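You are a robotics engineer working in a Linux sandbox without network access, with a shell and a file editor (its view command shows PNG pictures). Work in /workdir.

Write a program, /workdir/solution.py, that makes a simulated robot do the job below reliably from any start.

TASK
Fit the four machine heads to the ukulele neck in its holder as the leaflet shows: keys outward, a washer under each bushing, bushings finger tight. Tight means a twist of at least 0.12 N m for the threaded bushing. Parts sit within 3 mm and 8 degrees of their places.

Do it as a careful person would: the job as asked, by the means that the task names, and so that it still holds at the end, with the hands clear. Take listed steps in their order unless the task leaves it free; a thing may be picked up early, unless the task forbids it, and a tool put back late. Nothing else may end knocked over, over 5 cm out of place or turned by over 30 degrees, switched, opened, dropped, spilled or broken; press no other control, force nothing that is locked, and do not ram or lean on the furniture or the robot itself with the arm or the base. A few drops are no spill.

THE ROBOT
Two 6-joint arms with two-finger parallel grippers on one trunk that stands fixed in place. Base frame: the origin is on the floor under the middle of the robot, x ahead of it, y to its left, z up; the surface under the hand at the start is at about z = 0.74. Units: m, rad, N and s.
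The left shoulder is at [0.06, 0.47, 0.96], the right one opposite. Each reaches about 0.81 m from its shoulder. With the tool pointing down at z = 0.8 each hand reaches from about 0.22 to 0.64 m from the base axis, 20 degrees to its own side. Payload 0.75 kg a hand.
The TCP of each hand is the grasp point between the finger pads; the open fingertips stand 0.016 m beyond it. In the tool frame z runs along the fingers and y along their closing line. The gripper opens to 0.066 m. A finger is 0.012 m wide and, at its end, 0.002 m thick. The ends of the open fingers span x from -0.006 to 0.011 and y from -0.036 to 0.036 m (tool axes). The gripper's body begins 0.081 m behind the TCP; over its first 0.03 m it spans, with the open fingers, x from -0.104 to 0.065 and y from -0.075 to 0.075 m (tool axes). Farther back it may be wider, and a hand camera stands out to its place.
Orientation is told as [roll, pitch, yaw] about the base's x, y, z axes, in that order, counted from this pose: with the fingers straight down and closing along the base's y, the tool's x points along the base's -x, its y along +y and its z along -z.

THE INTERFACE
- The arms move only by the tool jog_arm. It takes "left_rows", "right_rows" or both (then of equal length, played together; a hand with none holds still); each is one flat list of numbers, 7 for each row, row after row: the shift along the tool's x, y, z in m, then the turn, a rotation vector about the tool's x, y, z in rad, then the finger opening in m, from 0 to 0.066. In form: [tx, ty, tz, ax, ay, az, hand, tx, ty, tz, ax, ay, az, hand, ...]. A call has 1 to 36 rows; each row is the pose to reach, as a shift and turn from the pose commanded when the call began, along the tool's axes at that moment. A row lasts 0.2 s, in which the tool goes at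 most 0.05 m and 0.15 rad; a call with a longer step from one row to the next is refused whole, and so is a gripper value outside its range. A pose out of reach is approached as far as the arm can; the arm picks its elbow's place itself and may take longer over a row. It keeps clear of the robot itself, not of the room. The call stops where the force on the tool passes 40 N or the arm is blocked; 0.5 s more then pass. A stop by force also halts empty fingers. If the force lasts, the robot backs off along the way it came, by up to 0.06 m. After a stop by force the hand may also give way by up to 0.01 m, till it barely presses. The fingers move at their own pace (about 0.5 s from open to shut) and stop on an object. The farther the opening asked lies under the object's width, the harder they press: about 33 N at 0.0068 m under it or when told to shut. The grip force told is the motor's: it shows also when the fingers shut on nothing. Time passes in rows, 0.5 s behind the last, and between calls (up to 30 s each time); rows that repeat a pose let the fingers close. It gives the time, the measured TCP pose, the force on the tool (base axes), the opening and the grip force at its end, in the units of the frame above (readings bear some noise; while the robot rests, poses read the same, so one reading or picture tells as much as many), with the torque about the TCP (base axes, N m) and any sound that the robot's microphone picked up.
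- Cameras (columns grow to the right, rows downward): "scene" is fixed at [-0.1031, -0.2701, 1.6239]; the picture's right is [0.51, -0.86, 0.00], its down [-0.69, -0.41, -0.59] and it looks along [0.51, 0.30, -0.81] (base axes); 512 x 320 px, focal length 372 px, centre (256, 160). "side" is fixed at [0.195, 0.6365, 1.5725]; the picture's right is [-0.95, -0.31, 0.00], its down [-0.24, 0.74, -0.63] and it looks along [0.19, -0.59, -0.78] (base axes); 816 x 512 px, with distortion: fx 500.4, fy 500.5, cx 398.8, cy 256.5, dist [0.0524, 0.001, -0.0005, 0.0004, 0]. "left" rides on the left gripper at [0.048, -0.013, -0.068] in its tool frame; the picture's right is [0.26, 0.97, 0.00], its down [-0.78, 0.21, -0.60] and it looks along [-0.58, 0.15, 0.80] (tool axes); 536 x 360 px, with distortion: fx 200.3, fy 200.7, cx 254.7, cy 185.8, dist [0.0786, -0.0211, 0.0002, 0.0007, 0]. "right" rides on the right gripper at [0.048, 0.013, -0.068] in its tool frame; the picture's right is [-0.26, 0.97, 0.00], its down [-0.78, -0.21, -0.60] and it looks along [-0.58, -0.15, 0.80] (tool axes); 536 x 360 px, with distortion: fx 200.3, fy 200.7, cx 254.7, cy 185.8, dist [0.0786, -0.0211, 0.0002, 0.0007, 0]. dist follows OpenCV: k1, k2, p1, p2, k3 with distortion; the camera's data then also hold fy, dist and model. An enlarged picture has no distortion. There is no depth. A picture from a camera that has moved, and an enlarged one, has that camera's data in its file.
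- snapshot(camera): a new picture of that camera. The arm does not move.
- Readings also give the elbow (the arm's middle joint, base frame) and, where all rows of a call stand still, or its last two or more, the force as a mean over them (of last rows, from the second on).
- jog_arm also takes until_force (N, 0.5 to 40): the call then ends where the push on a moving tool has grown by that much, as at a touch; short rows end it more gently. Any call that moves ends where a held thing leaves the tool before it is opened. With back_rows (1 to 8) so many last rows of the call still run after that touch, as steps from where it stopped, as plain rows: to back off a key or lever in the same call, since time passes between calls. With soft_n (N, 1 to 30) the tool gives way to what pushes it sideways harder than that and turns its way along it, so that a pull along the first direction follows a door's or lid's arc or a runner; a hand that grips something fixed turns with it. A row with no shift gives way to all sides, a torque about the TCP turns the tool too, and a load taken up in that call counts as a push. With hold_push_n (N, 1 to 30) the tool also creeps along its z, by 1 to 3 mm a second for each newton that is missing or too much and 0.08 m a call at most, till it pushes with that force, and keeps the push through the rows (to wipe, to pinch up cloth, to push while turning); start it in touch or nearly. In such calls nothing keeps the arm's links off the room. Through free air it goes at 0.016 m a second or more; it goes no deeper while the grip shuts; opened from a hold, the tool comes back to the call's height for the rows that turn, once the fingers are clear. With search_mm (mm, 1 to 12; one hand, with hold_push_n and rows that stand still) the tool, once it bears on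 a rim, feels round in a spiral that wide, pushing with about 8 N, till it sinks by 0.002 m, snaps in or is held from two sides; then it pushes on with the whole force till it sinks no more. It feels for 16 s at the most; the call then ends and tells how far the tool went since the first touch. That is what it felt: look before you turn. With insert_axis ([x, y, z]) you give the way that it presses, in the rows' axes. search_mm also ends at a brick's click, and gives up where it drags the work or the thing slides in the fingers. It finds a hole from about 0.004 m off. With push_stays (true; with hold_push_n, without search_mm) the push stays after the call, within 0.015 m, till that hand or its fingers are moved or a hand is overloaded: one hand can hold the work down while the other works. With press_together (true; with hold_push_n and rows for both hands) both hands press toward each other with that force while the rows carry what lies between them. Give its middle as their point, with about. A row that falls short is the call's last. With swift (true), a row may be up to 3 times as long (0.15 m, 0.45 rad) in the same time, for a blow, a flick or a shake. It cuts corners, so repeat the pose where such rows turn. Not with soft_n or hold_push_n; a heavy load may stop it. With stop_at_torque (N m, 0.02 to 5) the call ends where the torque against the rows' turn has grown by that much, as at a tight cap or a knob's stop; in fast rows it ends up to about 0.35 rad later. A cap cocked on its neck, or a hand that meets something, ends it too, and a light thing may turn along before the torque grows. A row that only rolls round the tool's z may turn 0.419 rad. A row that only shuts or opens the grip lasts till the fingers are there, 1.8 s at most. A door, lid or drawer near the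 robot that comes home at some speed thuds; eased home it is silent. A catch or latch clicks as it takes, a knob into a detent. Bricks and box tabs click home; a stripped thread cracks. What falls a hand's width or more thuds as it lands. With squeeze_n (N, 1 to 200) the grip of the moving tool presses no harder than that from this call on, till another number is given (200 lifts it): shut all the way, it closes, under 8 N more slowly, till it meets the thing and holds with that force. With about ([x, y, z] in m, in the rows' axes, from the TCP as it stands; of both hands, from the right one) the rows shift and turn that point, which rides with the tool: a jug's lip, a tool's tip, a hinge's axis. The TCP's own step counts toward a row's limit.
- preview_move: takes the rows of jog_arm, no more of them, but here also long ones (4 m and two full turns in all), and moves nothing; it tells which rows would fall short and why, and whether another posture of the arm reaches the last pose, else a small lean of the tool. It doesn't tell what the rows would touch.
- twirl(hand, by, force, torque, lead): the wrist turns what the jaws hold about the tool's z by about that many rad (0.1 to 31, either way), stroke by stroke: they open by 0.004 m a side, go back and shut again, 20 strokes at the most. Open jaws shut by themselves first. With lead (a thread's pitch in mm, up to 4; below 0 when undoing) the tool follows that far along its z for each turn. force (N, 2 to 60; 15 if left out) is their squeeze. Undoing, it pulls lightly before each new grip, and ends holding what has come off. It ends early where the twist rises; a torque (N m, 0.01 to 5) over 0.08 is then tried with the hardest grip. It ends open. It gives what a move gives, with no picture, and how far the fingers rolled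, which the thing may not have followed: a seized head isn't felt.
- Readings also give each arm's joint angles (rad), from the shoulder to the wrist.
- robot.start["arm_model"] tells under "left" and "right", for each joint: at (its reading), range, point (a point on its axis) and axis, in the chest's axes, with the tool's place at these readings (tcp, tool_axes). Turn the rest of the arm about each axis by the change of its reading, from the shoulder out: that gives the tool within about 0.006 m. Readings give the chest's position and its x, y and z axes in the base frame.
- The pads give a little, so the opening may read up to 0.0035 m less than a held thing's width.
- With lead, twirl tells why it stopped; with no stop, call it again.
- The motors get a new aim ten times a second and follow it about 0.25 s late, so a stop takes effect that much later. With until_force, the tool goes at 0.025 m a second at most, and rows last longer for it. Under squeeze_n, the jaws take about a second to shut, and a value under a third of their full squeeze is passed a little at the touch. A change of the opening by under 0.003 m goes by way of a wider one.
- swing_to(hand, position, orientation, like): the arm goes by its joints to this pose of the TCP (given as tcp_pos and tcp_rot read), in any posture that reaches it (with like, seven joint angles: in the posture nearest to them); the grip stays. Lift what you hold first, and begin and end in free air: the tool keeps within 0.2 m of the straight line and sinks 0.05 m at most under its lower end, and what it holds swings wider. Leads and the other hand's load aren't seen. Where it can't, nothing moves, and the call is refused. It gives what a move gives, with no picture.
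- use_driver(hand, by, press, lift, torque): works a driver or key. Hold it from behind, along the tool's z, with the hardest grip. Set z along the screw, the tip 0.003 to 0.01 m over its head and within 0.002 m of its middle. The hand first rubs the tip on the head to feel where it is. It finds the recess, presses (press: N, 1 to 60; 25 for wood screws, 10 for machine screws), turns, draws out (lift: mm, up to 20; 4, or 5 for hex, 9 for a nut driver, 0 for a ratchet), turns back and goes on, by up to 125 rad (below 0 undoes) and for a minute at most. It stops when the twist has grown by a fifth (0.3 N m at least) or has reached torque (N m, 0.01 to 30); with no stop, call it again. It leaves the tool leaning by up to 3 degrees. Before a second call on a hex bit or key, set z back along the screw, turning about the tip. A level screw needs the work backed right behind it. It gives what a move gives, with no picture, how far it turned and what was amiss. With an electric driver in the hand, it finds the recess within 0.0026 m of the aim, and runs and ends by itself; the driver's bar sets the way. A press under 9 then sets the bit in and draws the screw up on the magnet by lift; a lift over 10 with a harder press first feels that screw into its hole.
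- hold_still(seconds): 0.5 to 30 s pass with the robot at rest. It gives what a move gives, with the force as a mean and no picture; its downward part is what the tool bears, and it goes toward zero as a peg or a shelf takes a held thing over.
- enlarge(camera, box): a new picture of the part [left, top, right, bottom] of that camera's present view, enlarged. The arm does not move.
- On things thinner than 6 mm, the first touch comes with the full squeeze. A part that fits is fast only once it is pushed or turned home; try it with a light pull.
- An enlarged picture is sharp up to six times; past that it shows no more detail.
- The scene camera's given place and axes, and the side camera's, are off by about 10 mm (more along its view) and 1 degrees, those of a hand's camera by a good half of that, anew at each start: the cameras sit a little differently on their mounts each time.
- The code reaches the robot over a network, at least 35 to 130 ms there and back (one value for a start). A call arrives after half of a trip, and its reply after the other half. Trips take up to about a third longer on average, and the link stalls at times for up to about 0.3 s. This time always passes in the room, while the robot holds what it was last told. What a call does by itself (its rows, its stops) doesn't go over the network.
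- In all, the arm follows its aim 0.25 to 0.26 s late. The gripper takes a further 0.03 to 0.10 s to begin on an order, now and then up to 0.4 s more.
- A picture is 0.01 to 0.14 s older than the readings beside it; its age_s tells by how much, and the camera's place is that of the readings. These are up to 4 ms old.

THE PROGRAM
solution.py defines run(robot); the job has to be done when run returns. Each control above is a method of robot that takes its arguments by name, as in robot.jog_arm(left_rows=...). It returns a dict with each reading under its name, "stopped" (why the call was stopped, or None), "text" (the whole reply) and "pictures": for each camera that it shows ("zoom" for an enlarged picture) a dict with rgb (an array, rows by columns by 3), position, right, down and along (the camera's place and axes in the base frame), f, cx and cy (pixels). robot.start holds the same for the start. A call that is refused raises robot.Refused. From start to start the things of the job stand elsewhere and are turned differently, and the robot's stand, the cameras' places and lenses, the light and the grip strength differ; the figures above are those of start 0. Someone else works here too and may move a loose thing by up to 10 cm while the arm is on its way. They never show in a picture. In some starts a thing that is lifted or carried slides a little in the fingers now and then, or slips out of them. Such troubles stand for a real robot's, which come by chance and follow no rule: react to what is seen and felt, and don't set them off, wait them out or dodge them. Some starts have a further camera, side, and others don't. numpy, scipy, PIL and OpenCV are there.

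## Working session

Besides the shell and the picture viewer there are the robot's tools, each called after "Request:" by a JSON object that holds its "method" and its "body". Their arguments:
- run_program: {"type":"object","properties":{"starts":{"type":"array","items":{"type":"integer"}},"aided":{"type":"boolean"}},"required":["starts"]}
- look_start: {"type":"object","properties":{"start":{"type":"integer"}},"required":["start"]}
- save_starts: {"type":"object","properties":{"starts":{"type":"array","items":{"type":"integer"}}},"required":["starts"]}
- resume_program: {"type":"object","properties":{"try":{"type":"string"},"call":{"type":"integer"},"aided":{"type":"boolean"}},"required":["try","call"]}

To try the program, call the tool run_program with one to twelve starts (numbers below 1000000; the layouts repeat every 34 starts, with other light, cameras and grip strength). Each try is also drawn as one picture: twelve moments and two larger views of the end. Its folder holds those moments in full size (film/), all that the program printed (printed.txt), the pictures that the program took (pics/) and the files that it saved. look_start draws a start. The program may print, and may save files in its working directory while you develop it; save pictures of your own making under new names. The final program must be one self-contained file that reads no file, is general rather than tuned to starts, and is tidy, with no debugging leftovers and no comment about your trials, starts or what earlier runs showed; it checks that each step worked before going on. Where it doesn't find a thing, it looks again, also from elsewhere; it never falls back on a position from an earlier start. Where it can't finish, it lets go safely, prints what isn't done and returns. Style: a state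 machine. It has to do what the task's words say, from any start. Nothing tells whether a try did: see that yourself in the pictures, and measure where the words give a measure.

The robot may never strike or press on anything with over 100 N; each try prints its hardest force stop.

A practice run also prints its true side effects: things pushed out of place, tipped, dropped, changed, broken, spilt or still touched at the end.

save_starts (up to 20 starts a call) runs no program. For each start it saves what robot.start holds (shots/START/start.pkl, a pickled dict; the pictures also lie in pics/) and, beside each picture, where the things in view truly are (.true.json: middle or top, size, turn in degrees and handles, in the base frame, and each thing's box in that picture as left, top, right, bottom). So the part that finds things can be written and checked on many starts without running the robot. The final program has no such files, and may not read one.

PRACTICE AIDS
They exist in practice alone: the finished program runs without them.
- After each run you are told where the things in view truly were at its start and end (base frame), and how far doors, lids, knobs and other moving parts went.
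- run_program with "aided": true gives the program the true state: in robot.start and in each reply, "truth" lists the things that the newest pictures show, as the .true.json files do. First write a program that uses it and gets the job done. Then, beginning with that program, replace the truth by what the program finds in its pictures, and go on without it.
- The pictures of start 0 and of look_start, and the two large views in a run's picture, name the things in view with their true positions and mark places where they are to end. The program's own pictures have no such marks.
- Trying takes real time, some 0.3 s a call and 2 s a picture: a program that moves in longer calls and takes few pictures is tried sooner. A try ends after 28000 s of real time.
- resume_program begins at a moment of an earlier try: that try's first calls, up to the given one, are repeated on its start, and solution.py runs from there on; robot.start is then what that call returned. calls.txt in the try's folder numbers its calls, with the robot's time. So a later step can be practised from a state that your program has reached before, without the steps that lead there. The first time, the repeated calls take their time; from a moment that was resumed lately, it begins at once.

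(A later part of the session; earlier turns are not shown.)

View /workdir/tmp/m.png

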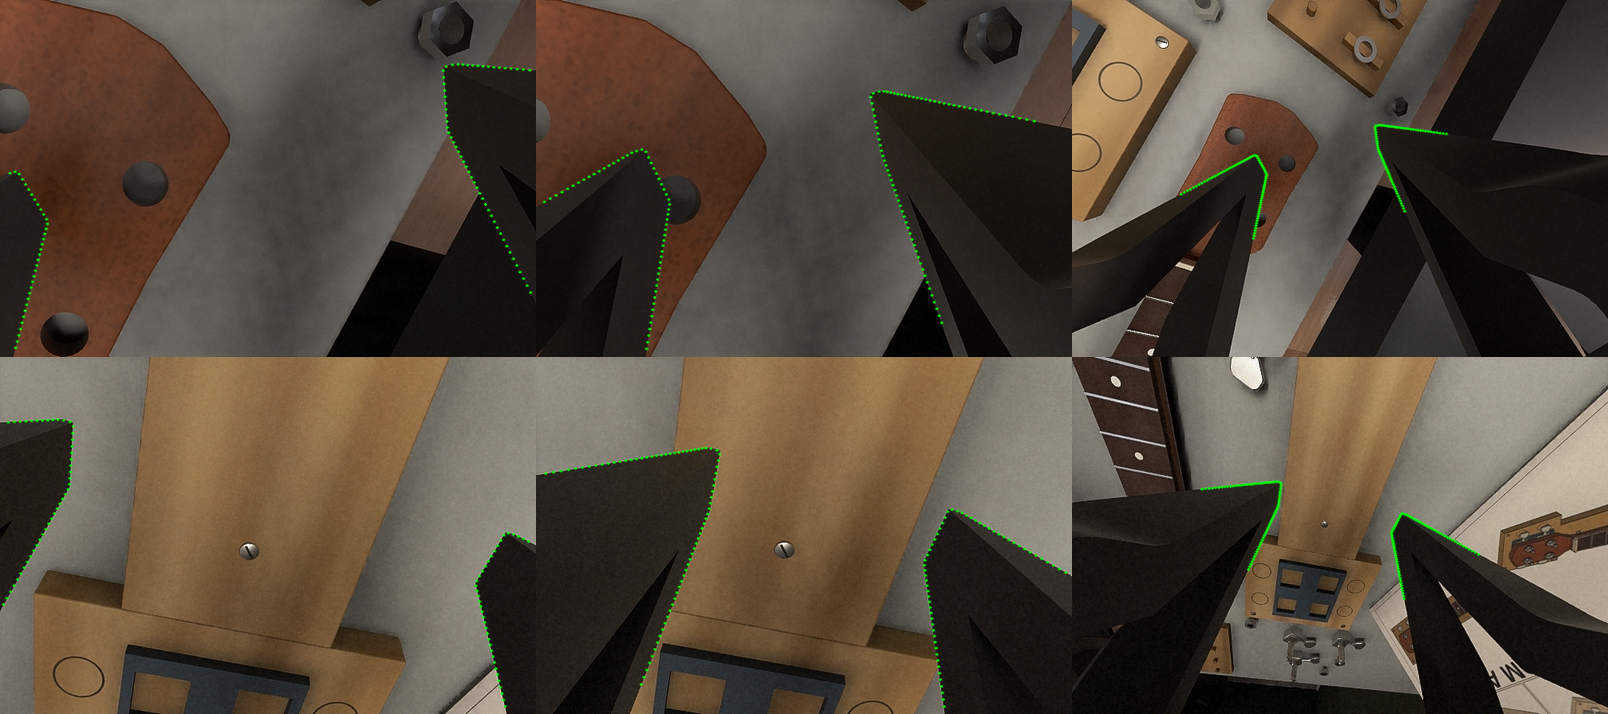

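```bash
cd /workdir; ls -la . src dev tmp runs; cat src/p1_geometry.py; cat src/p4_arm.py
```

```text
.:
total 40
drwxr-xr-x  9 agent agent 4096 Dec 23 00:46 .
drwxr-xr-x 22 root  root  4096 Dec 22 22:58 ..
drwxr-xr-x  3 agent agent 4096 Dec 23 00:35 dev
drwxr-xr-x  2 agent agent 4096 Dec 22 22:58 pics
drwxr-xr-x 11 agent agent 4096 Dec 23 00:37 runs
drwxr-xr-x 22 agent agent 4096 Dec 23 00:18 shots
-rw-r--r--  1 agent agent 1782 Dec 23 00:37 solution.py
drwxr-xr-x  2 agent agent 4096 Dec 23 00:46 src
drwxr-xr-x  3 agent agent 4096 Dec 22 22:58 start0
drwxr-xr-x  2 agent agent 4096 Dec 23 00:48 tmp

dev:
total 24
drwxr-xr-x 3 agent agent 4096 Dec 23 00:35 .
drwxr-xr-x 9 agent agent 4096 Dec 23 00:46 ..
drwxr-xr-x 2 agent agent 4096 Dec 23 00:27 __pycache__
-rw-r--r-- 1 agent agent 3487 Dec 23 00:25 ex.py
-rw-r--r-- 1 agent agent 7368 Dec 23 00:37 v0.py

runs:
total 44
drwxr-xr-x 11 agent agent 4096 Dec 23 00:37 .
drwxr-xr-x  9 agent agent 4096 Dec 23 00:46 ..
drwxr-xr-x  4 agent agent 4096 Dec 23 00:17 002_start0
drwxr-xr-x  4 agent agent 4096 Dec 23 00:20 004_start0
drwxr-xr-x  4 agent agent 4096 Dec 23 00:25 005_start0
drwxr-xr-x  4 agent agent 4096 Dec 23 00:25 005_start1
drwxr-xr-x  4 agent agent 4096 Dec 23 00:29 006_start0
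drwxr-xr-x  4 agent agent 4096 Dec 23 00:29 006_start14
drwxr-xr-x  4 agent agent 4096 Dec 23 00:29 006_start3
drwxr-xr-x  4 agent agent 4096 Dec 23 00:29 006_start6
drwxr-xr-x  4 agent agent 4096 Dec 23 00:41 007_start0

src:
total 24
drwxr-xr-x 2 agent agent  4096 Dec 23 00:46 .
drwxr-xr-x 9 agent agent  4096 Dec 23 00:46 ..
-rw-r--r-- 1 agent agent  2235 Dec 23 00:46 p1_geometry.py
-rw-r--r-- 1 agent agent 11521 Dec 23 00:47 p4_arm.py

tmp:
total 178408
drwxr-xr-x 2 agent agent      4096 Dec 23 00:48 .
drwxr-xr-x 9 agent agent      4096 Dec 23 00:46 ..
-rw-r--r-- 1 agent agent       603 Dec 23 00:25 a.py
-rw-r--r-- 1 agent agent      1490 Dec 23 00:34 bp.py
-rw-r--r-- 1 agent agent      1403 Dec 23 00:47 cal0.py
-rw-r--r-- 1 agent agent       628 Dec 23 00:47 f1.py
-rw-r--r-- 1 agent agent      2004 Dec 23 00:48 f2.py
-rw-r--r-- 1 agent agent      1054 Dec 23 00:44 fr.py
-rw-r--r-- 1 agent agent       638 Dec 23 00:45 fr2.py
-rw-r--r-- 1 agent agent      1628 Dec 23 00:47 head.py
-rw-r--r-- 1 agent agent      1873 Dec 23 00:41 kin1.py
-rw-r--r-- 1 agent agent   1605487 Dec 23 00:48 m.png
-rw-r--r-- 1 agent agent   2970046 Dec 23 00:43 m2.png
-rw-r--r-- 1 agent agent       772 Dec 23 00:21 mont.py
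-rw-r--r-- 1 agent agent      1190 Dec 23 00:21 nest.py
-rw-r--r-- 1 agent agent      1824 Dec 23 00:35 nest2.py
-rw-r--r-- 1 agent agent      1100 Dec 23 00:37 nest3.py
-rw-r--r-- 1 agent agent 131508614 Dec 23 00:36 nestfits.pkl
-rw-r--r-- 1 agent agent    569110 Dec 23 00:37 nestposes.pkl
-rw-r--r-- 1 agent agent      1206 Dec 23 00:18 ov.py
-rw-r--r-- 1 agent agent   3069429 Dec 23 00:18 ov0.png
-rw-r--r-- 1 agent agent   2077553 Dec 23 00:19 ov1.png
-rw-r--r-- 1 agent agent       481 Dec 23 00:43 sh.py
-rw-r--r-- 1 agent agent  40807674 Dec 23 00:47 views7.pkl
"""Fits four machine heads, the neck, four washers and four bushings together in the holder."""
import itertools

import cv2
import numpy as np

# ---------------------------------------------------------------------------------------------
# Geometry. A pose is a 4 x 4 matrix; lengths are in metres and angles in radians.
# ---------------------------------------------------------------------------------------------

MM, DEG = 1e-3, np.pi / 180
X, Y, Z = np.eye(3)


def unit(v):
    v = np.asarray(v, float)
    return v / (np.linalg.norm(v, axis=-1, keepdims=True) + 1e-12)


def norm(v):
    return np.linalg.norm(v, axis=-1)


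def wrap(angle, period=2 * np.pi):
    return (angle + period / 2) % period - period / 2


def turn(vector):
    """The rotation matrix of a rotation vector."""
    return cv2.Rodrigues(np.array(vector, float))[0]


def turn_vector(R):
    """The rotation vector of a rotation matrix."""
    w = np.array([R[2, 1] - R[1, 2], R[0, 2] - R[2, 0], R[1, 0] - R[0, 1]]) / 2
    sine, cosine = np.sqrt(w @ w), (np.trace(R) - 1) / 2
    if cosine < -0.99:
        return cv2.Rodrigues(np.ascontiguousarray(R))[0].ravel()
    return w * (np.arctan2(sine, cosine) / sine if sine > 1e-9 else 1.0)


def swing(a, b):
    """The shortest rotation that takes direction a to direction b."""
    axis = np.cross(a, b)
    return turn(unit(axis) * np.arctan2(norm(axis), np.dot(a, b)))


def pose(p=(0, 0, 0), R=np.eye(3)):
    M = np.eye(4)
    M[:3, :3], M[:3, 3] = R, p
    return M


def level(p, yaw):
    return pose(p, turn(Z * yaw))


def inverse(M):
    return pose(-M[:3, :3].T @ M[:3, 3], M[:3, :3].T)


def carry(M, points):
    return np.asarray(points) @ M[:3, :3].T + M[:3, 3]


def nudge(x):
    """The pose of six numbers: a shift and a rotation vector."""
    return pose(x[:3], turn(x[3:]))


def six(M):
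    return np.concatenate([M[:3, 3], turn_vector(M[:3, :3])])


def shifted(M, by):
    return pose(M[:3, 3] + by, M[:3, :3])


def turned(M, R, about):
    return pose(about + R @ (M[:3, 3] - about), R @ M[:3, :3])


def heading(v):
    return np.arctan2(v[1], v[0])


def lean(M):
    """The angle between a pose's z axis and the vertical."""
    return np.arccos(np.clip(M[2, 2], -1, 1))


# ---------------------------------------------------------------------------------------------
# Arms
# ---------------------------------------------------------------------------------------------

JOINTS = [0, 1, 3, 4, 5, 6]
DOWN = np.diag([-1.0, 1.0, -1.0])
WIDE = 0.066
REACH = 0.594
# How far a joint's command leads the joint while that moves up, and while it moves down.
LEAD_UP = np.array([1.5, 9.0, 9.0, 3.0, 4.5, 3.0]) * 1e-3
LEAD_DOWN = -np.array([1.5, 21.0, 9.0, 3.0, 5.5, 3.0]) * 1e-3


def attitude(yaw, tilt=0.0):
    """The tool's axes with the closing line level and the fingers tilted away from the camera."""
    return turn(Z * yaw) @ turn(-Y * tilt) @ DOWN


class Chain:
    """The kinematics of one arm, from the robot's arm model."""

    def __init__(self, model, chest):
        self.zero = np.array(model["at"])[JOINTS]
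        self.points = carry(chest, np.array(model["point"])[JOINTS])
        self.axes = unit(np.array(model["axis"])[JOINTS]) @ chest[:3, :3].T
        u, _, v = np.linalg.svd(np.array(model["tool_axes"]).T)
        self.tool = chest @ pose(model["tcp"], u @ v)
        self.skew = np.array([np.cross(np.eye(3), axis) for axis in self.axes])
        self.shoulder = self.points[1]
        self.hand = norm(self.tool[:3, 3] - self.points[4])

    def forward(self, q):
        """The tool's pose, and its Jacobian in base axes."""
        angle = (q - self.zero)[:, None, None]
        links = np.tile(np.eye(4), (6, 1, 1))
        links[:, :3, :3] += np.sin(angle) * self.skew + (1 - np.cos(angle)) * self.skew @ self.skew
        links[:, :3, 3] = self.points - np.einsum("nij,nj->ni", links[:, :3, :3], self.points)
        for i in range(1, 6):
            links[i] = links[i - 1] @ links[i]
        M = links[5] @ self.tool
        axes = np.einsum("nij,nj->ni", links[:, :3, :3], self.axes)
        points = np.einsum("nij,nj->ni", links[:, :3, :3], self.points) + links[:, :3, 3]
        return M, np.hstack([np.cross(axes, M[:3, 3] - points), axes]).T

    def error(self, q, goal):
        M, J = self.forward(q)
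        return np.r_[goal[:3, 3] - M[:3, 3], turn_vector(goal[:3, :3] @ M[:3, :3].T)], J

    def solve(self, goal, q):
        for _ in range(20):
            error, J = self.error(q, goal)
            step = np.linalg.solve(J.T @ J + 1e-6 * np.eye(6), J.T @ error)
            q = q + step * min(1.0, 0.3 / (abs(step).max() + 1e-9))
            q[2] = max(q[2], 0.3)
            if abs(step).max() < 1e-4:
                break
        return q


class Arm:
    """One arm, driven in true poses: it makes up for its calibration and its joints' friction.

    The calibration holds six joint offsets, four sags under gravity and the camera's mount.
    """

    SPREAD = np.r_[np.array([1, 1, 1, 3, 3, 3]) * DEG, [1 * DEG] * 4, [6 * MM] * 3, [0.6 * DEG] * 3]

    def __init__(self, robot, side):
        start = robot.start
        self.robot, self.side = robot, side
        self.sign = 1 if side == "left" else -1
        chest = pose(start["chest position"], np.array(start["chest axes"]).T)
        self.chain = Chain(start["arm_model"][side], chest)
        self.calibration = np.zeros(16)
        self.read(start)
        self.command, self.opening = self.q.copy(), min(self.gap, WIDE)
        self.lens = start["pictures"][side]
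        self.mount = inverse(self.chain.forward(self.q)[0]) @ camera_pose(self.lens)

    def read(self, reply):
        roll, pitch, yaw = reply[self.side + "_tcp_rot"]
        R = turn(Z * yaw) @ turn(Y * pitch) @ turn(X * roll) @ DOWN
        self.q = np.array(reply[self.side + "_joint angles"])[JOINTS]
        self.gap = reply[self.side + "_finger_gap"]
        self.refine(pose(reply[self.side + "_tcp_pos"], R))

    def refine(self, tool):
        """Sharpens the joint readings by a reading of the tool's pose."""
        error, J = self.chain.error(self.q, tool)
        weighted = J.T * np.array([100, 100, 100, 1, 1, 1])
        self.q = self.q + np.linalg.solve(weighted @ J + 0.2 * np.eye(6), weighted @ error)

    def bend(self, q, calibration):
        """What the links' true angles have beyond the readings q."""
        levers = self.chain.forward(q)[1][2, 1:5]
        return calibration[:6] + np.r_[0, calibration[6:10] * levers, 0]

    def tool_at(self, q, calibration):
        return self.chain.forward(q + self.bend(q, calibration))[0]

    def camera_at(self, q, calibration):
        return self.tool_at(q, calibration) @ self.mount @ nudge(calibration[10:])

    @property
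    def tool(self):
        return self.tool_at(self.q, self.calibration)

    @property
    def eye(self):
        """The camera's pose in the tool frame."""
        return self.mount @ nudge(self.calibration[10:])

    def joints_for(self, goal, near):
        bend = self.bend(near, self.calibration)
        links = self.chain.solve(goal, near + bend)
        return links - self.bend(links - bend, self.calibration)

    def wrist(self, tool):
        """The wrist's middle, from the shoulder."""
        return tool[..., :3, 3] - self.chain.hand * tool[..., :3, 2] - self.chain.shoulder

    def twist(self, tool):
        """The tool's yaw about its own axis, counted from the arm's bearing."""
        upright = swing(tool[:3, 2], -Z) @ tool[:3, :3]
        return wrap(heading(-upright[:, 0]) - heading(self.wrist(tool)))

    def reaches(self, tools, margin=0.0):
        """Which of these tool poses the arm takes well away from its limits."""
        wrist = self.wrist(tools)
        span = norm(wrist)
        out = unit(wrist * [1, 1, 0])
        slope = np.arcsin(wrist[..., 2] / span) - np.arccos(np.minimum(span / 0.606, 1))
        forearm = out * np.cos(slope)[..., None] + Z * np.sin(slope)[..., None]
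        across = np.cross(Z, out)
        under = np.cross(across, forearm)
        fingers = tools[..., :3, 2]
        bent = (fingers * under).sum(-1)
        rolled = np.arctan2((fingers * across).sum(-1), bent)
        pitch_axis = unit(np.cross(forearm, fingers))
        return ((span < REACH - margin) & (span > 0.2) & (bent > 0.25) & (abs(rolled) < 1.1)
                & ((fingers * forearm).sum(-1) > -0.45)
                & ((tools[..., :3, 1] * pitch_axis).sum(-1) > np.cos(2.8 - 20 * margin)))

    def call(self, control, **options):
        reply = getattr(self.robot, control)(**options)
        self.read(reply)
        return reply

    def drive(self, joints, openings=None, touching=False, **options):
        """Runs through a list of joint readings; returns why it was stopped, or None."""
        if openings is None:
            openings = [self.opening] * len(joints)
        lead, before, aims = self.command - self.q, self.q, []
        for q in joints:
            lead = np.where(q - before > 2e-4, LEAD_UP, np.where(q - before < -2e-4, LEAD_DOWN, lead))
            before = np.where(abs(q - before) > 2e-4, q, before)
            aims.append(before + lead)
        stopped = self.send(aims, openings, **options)
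        if not touching:
            self.command = self.q + np.clip(self.command - self.q, LEAD_DOWN - 3e-3, LEAD_UP + 3e-3)
        return stopped

    def send(self, aims, openings, **options):
        """Sends a list of joint commands as they are."""
        for first in range(0, len(aims), 36):
            origin = inverse(self.chain.forward(self.command)[0])
            rows = []
            for aim, opening in zip(aims[first:first + 36], openings[first:first + 36]):
                rows += [*six(origin @ self.chain.forward(aim)[0]), opening]
            reply = self.call("jog_arm", **{self.side + "_rows": [float(v) for v in rows]}, **options)
            self.command, self.opening = aim, opening
            if reply["stopped"]:
                self.command = self.q.copy()
                return reply["stopped"]
        return None

    def line(self, a, b, pace):
        """Poses from a to b, with the wrist in reach and the last joint away from its ends."""
        twists = self.twist(a), self.twist(b)
        spin = twists[1] + heading(self.wrist(b)) - twists[0] - heading(self.wrist(a))
        swung = norm(b[:3, 2] - a[:3, 2])
        steps = int(np.ceil(max(norm(b[:3, 3] - a[:3, 3]) / pace, np.hypot(spin, swung) / 0.115, 1)))
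        upright = swing(a[:3, 2], -Z) @ a[:3, :3]
        for t in np.arange(1, steps) / steps:
            R = swing(-Z, unit(a[:3, 2] * (1 - t) + b[:3, 2] * t)) @ turn(Z * spin * t) @ upright
            M = pose(a[:3, 3] * (1 - t) + b[:3, 3] * t, R)
            wrist = self.wrist(M)
            yield shifted(M, -unit(wrist * [1, 1, 0]) * max(0.0, norm(wrist) - 0.6))
        yield b

    def path(self, goals, pace):
        joints, here = [self.q], self.tool
        for goal in goals:
            for M in self.line(here, goal, pace):
                joints.append(self.joints_for(M, joints[-1]))
            here = goal
        return joints[1:]

    def move(self, *goals, pace=0.03, opening=None, touching=False, **options):
        joints = self.path(goals, pace)
        joints.append(joints[-1])
        openings = [self.opening if opening is None else opening] * len(joints)
        return self.drive(joints, openings, touching, **options)

    def settle(self, goal, point=(0, 0, 0), within=0.3 * MM, height=1.0 * MM, tries=6):
        """Corrects the pose until a point of the tool frame is where the goal has it."""
        stiff = np.diag([0.05, 0.5, 0.3, 0.01, 0.01, 0.001]) ** 2
        for _ in range(tries):
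            tool = self.tool
            miss = carry(goal, point) - carry(tool, point)
            twist = turn_vector(goal[:3, :3] @ tool[:3, :3].T)
            if norm(miss[:2]) < within and abs(miss[2]) < height and norm(twist) < 0.8 * DEG:
                return True
            J = self.chain.forward(self.q + self.calibration[:6])[1]
            J[:3] += np.cross(J[3:].T, tool[:3, :3] @ point).T
            lift = 1.0 if abs(miss[2]) > 0.7 * height else 0.1
            weighted = J.T * np.array([1, 1, lift, 0.03, 0.03, 0.05]) ** 2
            step = np.linalg.solve(weighted @ J + 0.01 * stiff, weighted @ np.r_[miss, twist])
            self.drive([self.q + step] * 2)
        return False

    def grip(self, opening, **options):
        """Sets the fingers and waits for them."""
        return self.send([self.command] * 2, [opening] * 2, **options)

    def pixel(self, points):
        """Where points of the base frame lie in the camera's plain picture."""
        P = carry(inverse(self.tool @ self.eye), points)
        ray = P[..., :2] / np.maximum(P[..., 2:], 0.01)
        stretch = 1 + self.lens.get("dist", [0])[0] * np.minimum((ray ** 2).sum(-1, keepdims=True), 1)
        return self.lens["f"] * ray * stretch + [self.lens["cx"], self.lens["cy"]]

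    def look(self, points=None):
        """A picture, enlarged round these points if there are any."""
        size = np.array(self.lens["rgb"].shape[1::-1], float)
        low, high = np.zeros(2), size
        if points is not None:
            pixels = np.clip(self.pixel(points), 0, size)
            half = size / 2 * np.clip((np.ptp(pixels, axis=0) / size).max(), 1 / 6, 1)
            middle = np.clip((pixels.min(0) + pixels.max(0)) / 2, half, size - half)
            low, high = middle - half, middle + half
        reply = self.robot.enlarge(camera=self.side, box=[int(round(v)) for v in (*low, *high)])
        picture = reply["pictures"]["zoom"]
        self.refine(camera_pose(picture) @ inverse(self.mount))
        return View(picture, self.tool @ self.eye, self)
```

```bash
cd /workdir; cat dev/v0.py; cat dev/ex.py; cat solution.py
```

```text
"""measuring tools (development only)"""
import numpy as np, cv2, pickle, glob
from scipy.spatial.transform import Rotation as Rot
np.set_printoptions(suppress=True,linewidth=200,precision=2)
def rv(w): return cv2.Rodrigues(np.array(w,float))[0]
def lg(R): return Rot.from_matrix(R).as_rotvec()
def T(R=np.eye(3),p=(0,0,0)):
    M=np.eye(4); M[:3,:3]=R; M[:3,3]=p; return M
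def inv(M): return T(M[:3,:3].T,-M[:3,:3].T@M[:3,3])
def ap(M,P): return np.asarray(P)@M[:3,:3].T+M[:3,3]
def ex6(x): return T(rv(x[3:6]),x[:3])
def lg6(M): return np.r_[M[:3,3],lg(M[:3,:3])]
def toolT(r,h): return T(Rot.from_euler('xyz',r[h+'_tcp_rot']).as_matrix()@np.diag([-1.,1,-1]),r[h+'_tcp_pos'])
class View:
    def __init__(s,p):
        s.rgb=p['rgb']; s.f,s.cx,s.cy=p['f'],p['cx'],p['cy']
        u,_,v=np.linalg.svd(np.array([p['right'],p['down'],p['along']]).T); s.T=T(u@v,p['position'])
        s.im=cv2.GaussianBlur(np.log(s.rgb.astype(np.float32)+12),(0,0),0.8); s.h,s.w=s.rgb.shape[:2]
    def px(s,P): return np.stack([s.f*P[...,0]/P[...,2]+s.cx-.5,s.f*P[...,1]/P[...,2]+s.cy-.5],-1)
    def find(s,uv,n,reach):
        k=np.arange(-reach-1,reach+1.01,0.5); t=n[:,::-1]*[1,-1]
        pr=0
        for o in(-1.5,0,1.5):
            g=(uv[:,None]+n[:,None]*k[:,None]+t[:,None]*o).astype(np.float32)
            pr=pr+cv2.remap(s.im,g[...,0],g[...,1],cv2.INTER_LINEAR,borderMode=cv2.BORDER_REPLICATE)/3
        d=np.linalg.norm(pr[:,2:]-pr[:,:-2],axis=2); k=k[1:-1]
        pk=(d[:,1:-1]>=d[:,2:])&(d[:,1:-1]>d[:,:-2]); w=pk*np.minimum(d[:,1:-1],0.15)*np.exp(-(k[1:-1]/reach)**2)
        i=w.argmax(1)+1; j=np.arange(len(i)); a,b,c=d[j,i-1],d[j,i],d[j,i+1]
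        return k[i]+0.25*(a-c)/np.minimum(a-2*b+c,-1e-6), b*(w.max(1)>0)
def seg(a,b,n):
    t=((np.arange(n)+.5)/n*0.9+0.05)[:,None]; a=np.array(a,float); b=np.array(b,float)
    return np.c_[a+(b-a)*t,np.tile((b-a)/np.linalg.norm(b-a),(n,1))]
def poly(P,z,n): return np.vstack([seg([*P[i],z],[*P[(i+1)%len(P)],z],n) for i in range(len(P))])
def rect(cx,cy,a,b): return [(cx-a,cy-b),(cx+a,cy-b),(cx+a,cy+b),(cx-a,cy+b)]
def circ(cx,cy,r,z,n):
    a=np.arange(n)*2*np.pi/n; return np.c_[cx+r*np.cos(a),cy+r*np.sin(a),np.full(n,z),-np.sin(a),np.cos(a),0*a]
def proj(v,M,S):
    uv=v.px(ap(M,S[:,:3])); d=v.px(ap(M,S[:,:3]+S[:,3:6]*1e-4))-uv; d/=np.linalg.norm(d,axis=1)[:,None]+1e-12
    return uv,d[:,::-1]*[1,-1]
def inside(v,uv,m=4): return (uv[:,0]>m)&(uv[:,1]>m)&(uv[:,0]<v.w-m)&(uv[:,1]<v.h-m)
def fit(v,M,S,reaches,prior=1e-3):
    for reach in reaches:
        uv,n=proj(v,M,S); ok=inside(v,uv)&(ap(M,S[:,:3])[:,2]>0.01); s=S[ok]; uv=uv[ok]; n=n[ok]
        if len(s)<10: return M,0
        off,st=v.find(uv,n,reach); tg=(uv*n).sum(1)+off
        for it in range(4):
            res=lambda X:(v.px(ap(X,s[:,:3]))*n).sum(1)-tg
            r=res(M); J=np.array([(res(M@ex6(np.eye(6)[i]*1e-5))-r)/1e-5 for i in range(6)]).T
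            w=(st>0.04)/(1+(r/(reach*0.5**it*0.5+0.2))**2)**2
            M=M@ex6(-np.linalg.solve((J.T*w)@J+np.diag([1e4]*3+[100]*3)*prior*reach**2,(J.T*w)@r))
    return M,((abs(r)<0.7)&(st>0.04)).sum()
def draw(v,M,S,col=(0,255,0),im=None,k=1):
    im=cv2.resize(v.rgb[...,::-1].copy(),None,fx=k,fy=k,interpolation=cv2.INTER_CUBIC) if im is None else im
    P=ap(M,S[:,:3])
    for u in v.px(P[P[:,2]>0.005]):
        if abs(u).max()<3000: cv2.circle(im,(int((u[0]+.5)*k*16-8),int((u[1]+.5)*k*16-8)),12,col,-1,cv2.LINE_AA,4)
    return im

def unit(v): v=np.asarray(v,float); return v/(np.linalg.norm(v,axis=-1,keepdims=True)+1e-12)
def ring(r,n=20,c=(0,0),a0=0): a=a0+np.arange(n)*2*np.pi/n; return np.c_[c[0]+r*np.cos(a),c[1]+r*np.sin(a)]
def rrect(a,b,r,c=(0,0)):
    return np.array([(c[0]+sx*(a-r)+r*np.cos(t),c[1]+sy*(b-r)+r*np.sin(t)) for k,(sx,sy) in enumerate(((1,1),(-1,1),(-1,-1),(1,-1))) for t in np.linspace(0,np.pi/2,5)+k*np.pi/2])
def at(P,z): return np.c_[np.array(P,float),np.full(len(P),z)]
class Loft:
    def __init__(s,lo,up,holes=(),rims='lu'):
        s.lo,s.up,s.holes,s.rims=lo,up,holes,rims
        s.side=unit(np.cross(np.roll(lo,-1,0)-lo,up-lo)); s.top=unit(np.cross(up-up.mean(0),np.roll(up,-1,0)-up.mean(0)).sum(0))
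        s.N=np.vstack([s.side,s.top,-s.top]); s.d=(s.N*np.vstack([lo,up[0],lo[0]])).sum(1)
    def edges(s,hole=False):
        n=len(s.lo); sd=-s.side if hole else s.side; E=[]; o=np.ones((n,1))
        if 'u' in s.rims: E.append(np.c_[s.up,np.roll(s.up,-1,0),sd,o*s.top,0*o])
        if 'l' in s.rims: E.append(np.c_[s.lo,np.roll(s.lo,-1,0),sd,-o*s.top,0*o])
        if not hole: E.append(np.c_[s.lo,s.up,sd,np.roll(sd,1,0),(sd*np.roll(sd,1,0)).sum(1)>0.85])
        return np.vstack(E+[h.edges(True) for h in s.holes])
    def span(s,P,D):
        a=D@s.N.T; t=(s.d-P@s.N.T)/np.where(abs(a)<1e-12,1e-12,a)
        return np.where(a<0,t,-9).max(1),np.where(a>=0,t,9).min(1)
    def hides(s,P,C):
        a,b=s.span(P,C-P); a=np.maximum(a,0); hid=(a+1e-3<b)&(a<1)
        for h in s.holes:
            c,d=h.span(P,C-P); hid&=~((c<a+1e-3)&(d>b-1e-3))
        return hid
def prism(P,z0,z1,holes=(),rims='lu',top=None): return Loft(at(P,z0),at(P if top is None else top,z1),holes,rims)
class Shape:
    def __init__(s,solids,step,counts=None,lines=None):
        s.solids=solids; E=np.vstack([x.edges() for x in solids]+([lines] if lines is not None else [])); L=np.linalg.norm(E[:,3:6]-E[:,:3],axis=1)
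        s.counts=np.maximum(1,np.round(L/step)).astype(int) if counts is None else counts
        i=np.repeat(np.arange(len(E)),s.counts); t=np.concatenate([(np.arange(c)+.5)/c for c in s.counts])[:,None]; E=E[i]
        s.S=np.c_[E[:,:3]+(E[:,3:6]-E[:,:3])*t,unit(E[:,3:6]-E[:,:3])]; s.n1,s.n2,s.smooth=E[:,6:9],E[:,9:12],E[:,12]>0
    def seen(s,M):
        C=inv(M)[:3,3]; P=s.S[:,:3]; a=((C-P)*s.n1).sum(1)>0; b=((C-P)*s.n2).sum(1)>0
        ok=np.where(s.smooth,a^b,a|b); i=np.flatnonzero(ok); Q=P[i]+1.5e-4*unit(s.n1[i]+s.n2[i])
        for x in s.solids: ok[i[x.hides(Q,C)]]=False
        return ok
def lines(P,closed=True):
    Q=np.roll(P,-1,0); E=np.c_[P,Q,np.tile([0,0,1,0,0,1,0],(len(P),1))]; return E if closed else E[:-1]
def ba(make,p,views,Ms,reaches,fixed=(),extra=None,dark=0):
    """make(p,counts)->Shape. optimise shape and all poses"""
    p=np.array(p,float); sh=make(p,None); cnt=sh.counts; Ms=list(Ms); free=[i for i in range(len(p)) if i not in fixed]
    for reach in reaches:
        sh=make(p,cnt); dS=[(make(p+np.eye(len(p))[i]*1e-2,cnt).S[:,:3]-sh.S[:,:3])/1e-2 for i in free]
        H=np.eye(len(free))*reach*3.; g=np.zeros(len(free)); keep=[]; tot=0; good=0
        for k,(v,M) in enumerate(zip(views,Ms)):
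            uv,n=proj(v,M,sh.S); ok=sh.seen(M)&inside(v,uv)&(ap(M,sh.S[:,:3])[:,2]>0.01)
            P=sh.S[ok,:3]; uv=uv[ok]; n=n[ok]; off,st=v.find(uv,n,reach); f=lambda X,Q:((v.px(ap(X,Q))-uv)*n).sum(1)
            J=np.array([f(M@ex6(np.eye(6)[i]*1e-5),P)/1e-5 for i in range(6)]).T; K=np.array([f(M,P+d[ok]*1e-2)/1e-2 for d in dS]).T
            w=(st>0.04)/(1+(off/(0.5*reach))**2)**2; tot+=len(w); good+=((abs(off)<0.7)&(st>0.04)).sum()
            A=np.linalg.inv((J.T*w)@J+np.diag([1e4]*3+[extra or 100]*3)*1e-2*reach**2); B=(J.T*w)@K; b=(J.T*w)@off
            H+=(K.T*w)@K-B.T@A@B; g+=(K.T*w)@off-B.T@A@b; keep.append((A,B,b))
        dp=np.linalg.solve(H,g); p[free]+=dp
        Ms=[M@ex6(A@(b-B@dp)) for M,(A,B,b) in zip(Ms,keep)]
    print('good',good,'of',tot); return p,Ms,make(p,cnt)
import pickle, time, os
import numpy as np
from scipy.spatial.transform import Rotation as Rot
R0=np.diag([-1.,1,-1])
def rot(rpy): return Rot.from_euler('xyz',rpy).as_matrix()@R0
def rv(w): return Rot.from_rotvec(w).as_matrix()
def lg(R): return Rot.from_matrix(R).as_rotvec()
def tool(yaw,tilt=0,roll=0): return rv([0,0,np.radians(yaw)])@rv([0,-np.radians(tilt),0])@rv([np.radians(roll),0,0])@R0
class Ex:
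    def __init__(s,robot):
        s.robot=robot; s.r=robot.start; s.log=[]; s.cmd={h:s.pose(h) for h in('left','right')}; s.gap={h:0.066 for h in('left','right')}
        s.model=robot.start.get('arm_model')
    def pose(s,h): return np.array(s.r[h+'_tcp_pos']), rot(s.r[h+'_tcp_rot'])
    def rec(s,tag,r,**kw):
        s.log.append(dict(tag=tag,r={k:v for k,v in r.items() if k!='pictures'},cmd={h:(c[0].copy(),c[1].copy()) for h,c in s.cmd.items()},**kw))
    def path(s,h,poses,tag='',**kw):
        for a in range(0,len(poses),36):
            p0,Ra=s.cmd[h]; rows=[]
            for p,R,*g in poses[a:a+36]:
                if g: s.gap[h]=g[0]
                rows+=list(Ra.T@(p-p0))+list(lg(Ra.T@R))+[s.gap[h]]
            s.r=s.robot.jog_arm(**{h+'_rows':[float(x) for x in rows]},**kw); s.cmd[h]=(np.array(p),R)
            s.rec(tag,s.r)
            if s.r['stopped']: print(tag,s.r['stopped']); break
        return s.r
    def line(s,h,p,R=None,gap=None,step=0.03):
        p0,Ra=s.cmd[h]; R=Ra if R is None else R; p=np.array(p,float)
        w=lg(Ra.T@R); n=int(max(1,np.ceil(np.linalg.norm(p-p0)/step),np.ceil(np.linalg.norm(w)/0.13)))
        if gap is not None: s.gap[h]=gap
        return [(p0+(p-p0)*i/n,Ra@rv(w*i/n)) for i in range(1,n+1)]
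    def go(s,h,p,R=None,gap=None,hold=0,tag='',step=0.03,**kw):
        L=s.line(h,p,R,gap,step); return s.path(h,L+[L[-1]]*hold,tag,**kw)
    def pic(s,h,box=None,tag=''):
        r=s.robot.snapshot(camera=h) if box is None else s.robot.enlarge(camera=h,box=[float(b) for b in box])
        p=list(r['pictures'].values())[0]
        s.rec(tag,s.r,pic=dict(p),cam=h); return p
    def aim(s,h,P,half):
        p,R=s.pose(h); sg=1 if h=='right' else -1
        c=R.T@(np.array(P)-p)-[0.048,0.013*sg,-0.068]
        C=np.array([[-0.26*sg,0.97,0],[-0.78,-0.21*sg,-0.6],[-0.58,-0.15*sg,0.8]])@c
        u,v=200.3*C[0]/C[2]+254.7,200.7*C[1]/C[2]+185.8; w=half*200/C[2]*1.49; w=min(max(w,45),260); hh=w/1.49
        u=np.clip(u,w,536-w); v=np.clip(v,hh,360-hh)
        return [u-w,v-hh,u+w,v+hh]
    def save(s): pickle.dump(dict(log=s.log,model=s.model),open('log.pkl','wb'))

JI=[0,1,3,4,5,6]
class Kin:
    def __init__(s,m,chest=(0,0,0.96)):
        s.at=np.array(m['at'])[JI]; s.pt=np.array(m['point'])[JI]+chest; s.ax=np.array(m['axis'])[JI]; s.ax/=np.linalg.norm(s.ax,axis=1)[:,None]
        s.p=np.array(m['tcp'])+chest; u,_,v=np.linalg.svd(np.array(m['tool_axes']).T); s.R=u@v
    def fk(s,q,jac=False):
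        R=np.eye(3); t=np.zeros(3); A=[];P=[]
        for i in range(6):
            a=R@s.ax[i]; p=R@s.pt[i]+t; A.append(a); P.append(p)
            D=rv(a*(q[i]-s.at[i])); R=D@R; t=D@(t-p)+p
        p=R@s.p+t
        if jac:
            A=np.array(A); P=np.array(P); return p,R@s.R,np.vstack([np.cross(A,p-P).T,A.T])
        return p,R@s.R
    def ik(s,p,R,q):
        q=np.array(q,float)
        for i in range(30):
            a,B,J=s.fk(q,True); e=np.r_[p-a,lg(R@B.T)]
            d=np.linalg.solve(J.T@J+1e-7*np.eye(6),J.T@e); q+=np.clip(d,-.2,.2)
            if abs(d).max()<1e-7: break
        return q
import sys; sys.path.insert(0,'/workdir/dev')
from ex import *
def run(robot):
    e=Ex(robot)
    home={'left':([0.3,0.33,1.0],tool(-20)),'right':([0.3,-0.35,1.0],tool(20))}
    def look(h,N,yaw,el,dist,half,tag,off=15):
        # camera sees N at angle el from vertical, off degrees from the tool axis
        R=tool(yaw,el-off); sg=1 if h=='right' else -1
        d=R@np.array([-np.sin(np.radians(off)),-0.15*sg,np.cos(np.radians(off))])
        P=np.array(N)-d*dist-R@[0.048,0.013*sg,-0.068]
        assert P[2]>0.81,(P,tag)
        e.go(h,P,R,hold=2,tag='move'); e.pic(h,e.aim(h,N,half),tag=tag)
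    e.go('left',*home['left']); h='right'
    for N,half,tag in (([0.467,-0.115,0.76],0.04,'head'),([0.382,-0.086,0.747],0.022,'bush'),([0.265,-0.133,0.759],0.035,'washer')):
        for yaw,el,d in ((40,5,.16),(-10,20,.16),(90,25,.16),(40,45,.2),(-20,50,.22),(100,50,.22),(150,30,.18),(-60,35,.19)):
            look(h,N,yaw,el,d,half,tag,off=18)
    for yaw,el,d in ((40,5,.22),(-10,25,.22),(90,25,.22)): look(h,[0.29,-0.2,0.75],yaw,el,d,0.11,'board')
    e.go(h,[0.45,-0.2,0.9],tool(0,-20))
    for hh in ('right','left'):
        if hh=='left': e.go('right',*home['right']); e.go('left',[0.45,0.2,0.88],tool(-90,0))
        for g in (0.066,0.05,0.035,0.02,0.01,0.0):
            e.go(hh,e.cmd[hh][0],gap=g,hold=4); e.pic(hh,[0,0,536,360],tag='fing'); e.pic(hh,[160,100,350,228],tag='fing')
        e.go(hh,e.cmd[hh][0],gap=0.066,hold=3)
    h='left'
    for N,half,tag in (([0.296,0.01,0.76],0.07,'hstock'),([0.294,0.15,0.76],0.1,'neckmid'),([0.29,0.33,0.76],0.08,'heel'),([0.462,0.37,0.77],0.06,'cradle'),([0.462,0.017,0.76],0.1,'holder')):
        for yaw,el,d in ((-45,5,.17),(-110,30,.19),(0,35,.2),(20,55,.25)):
            look(h,N,yaw,el,d,half,tag,off=18)
    e.save()
```

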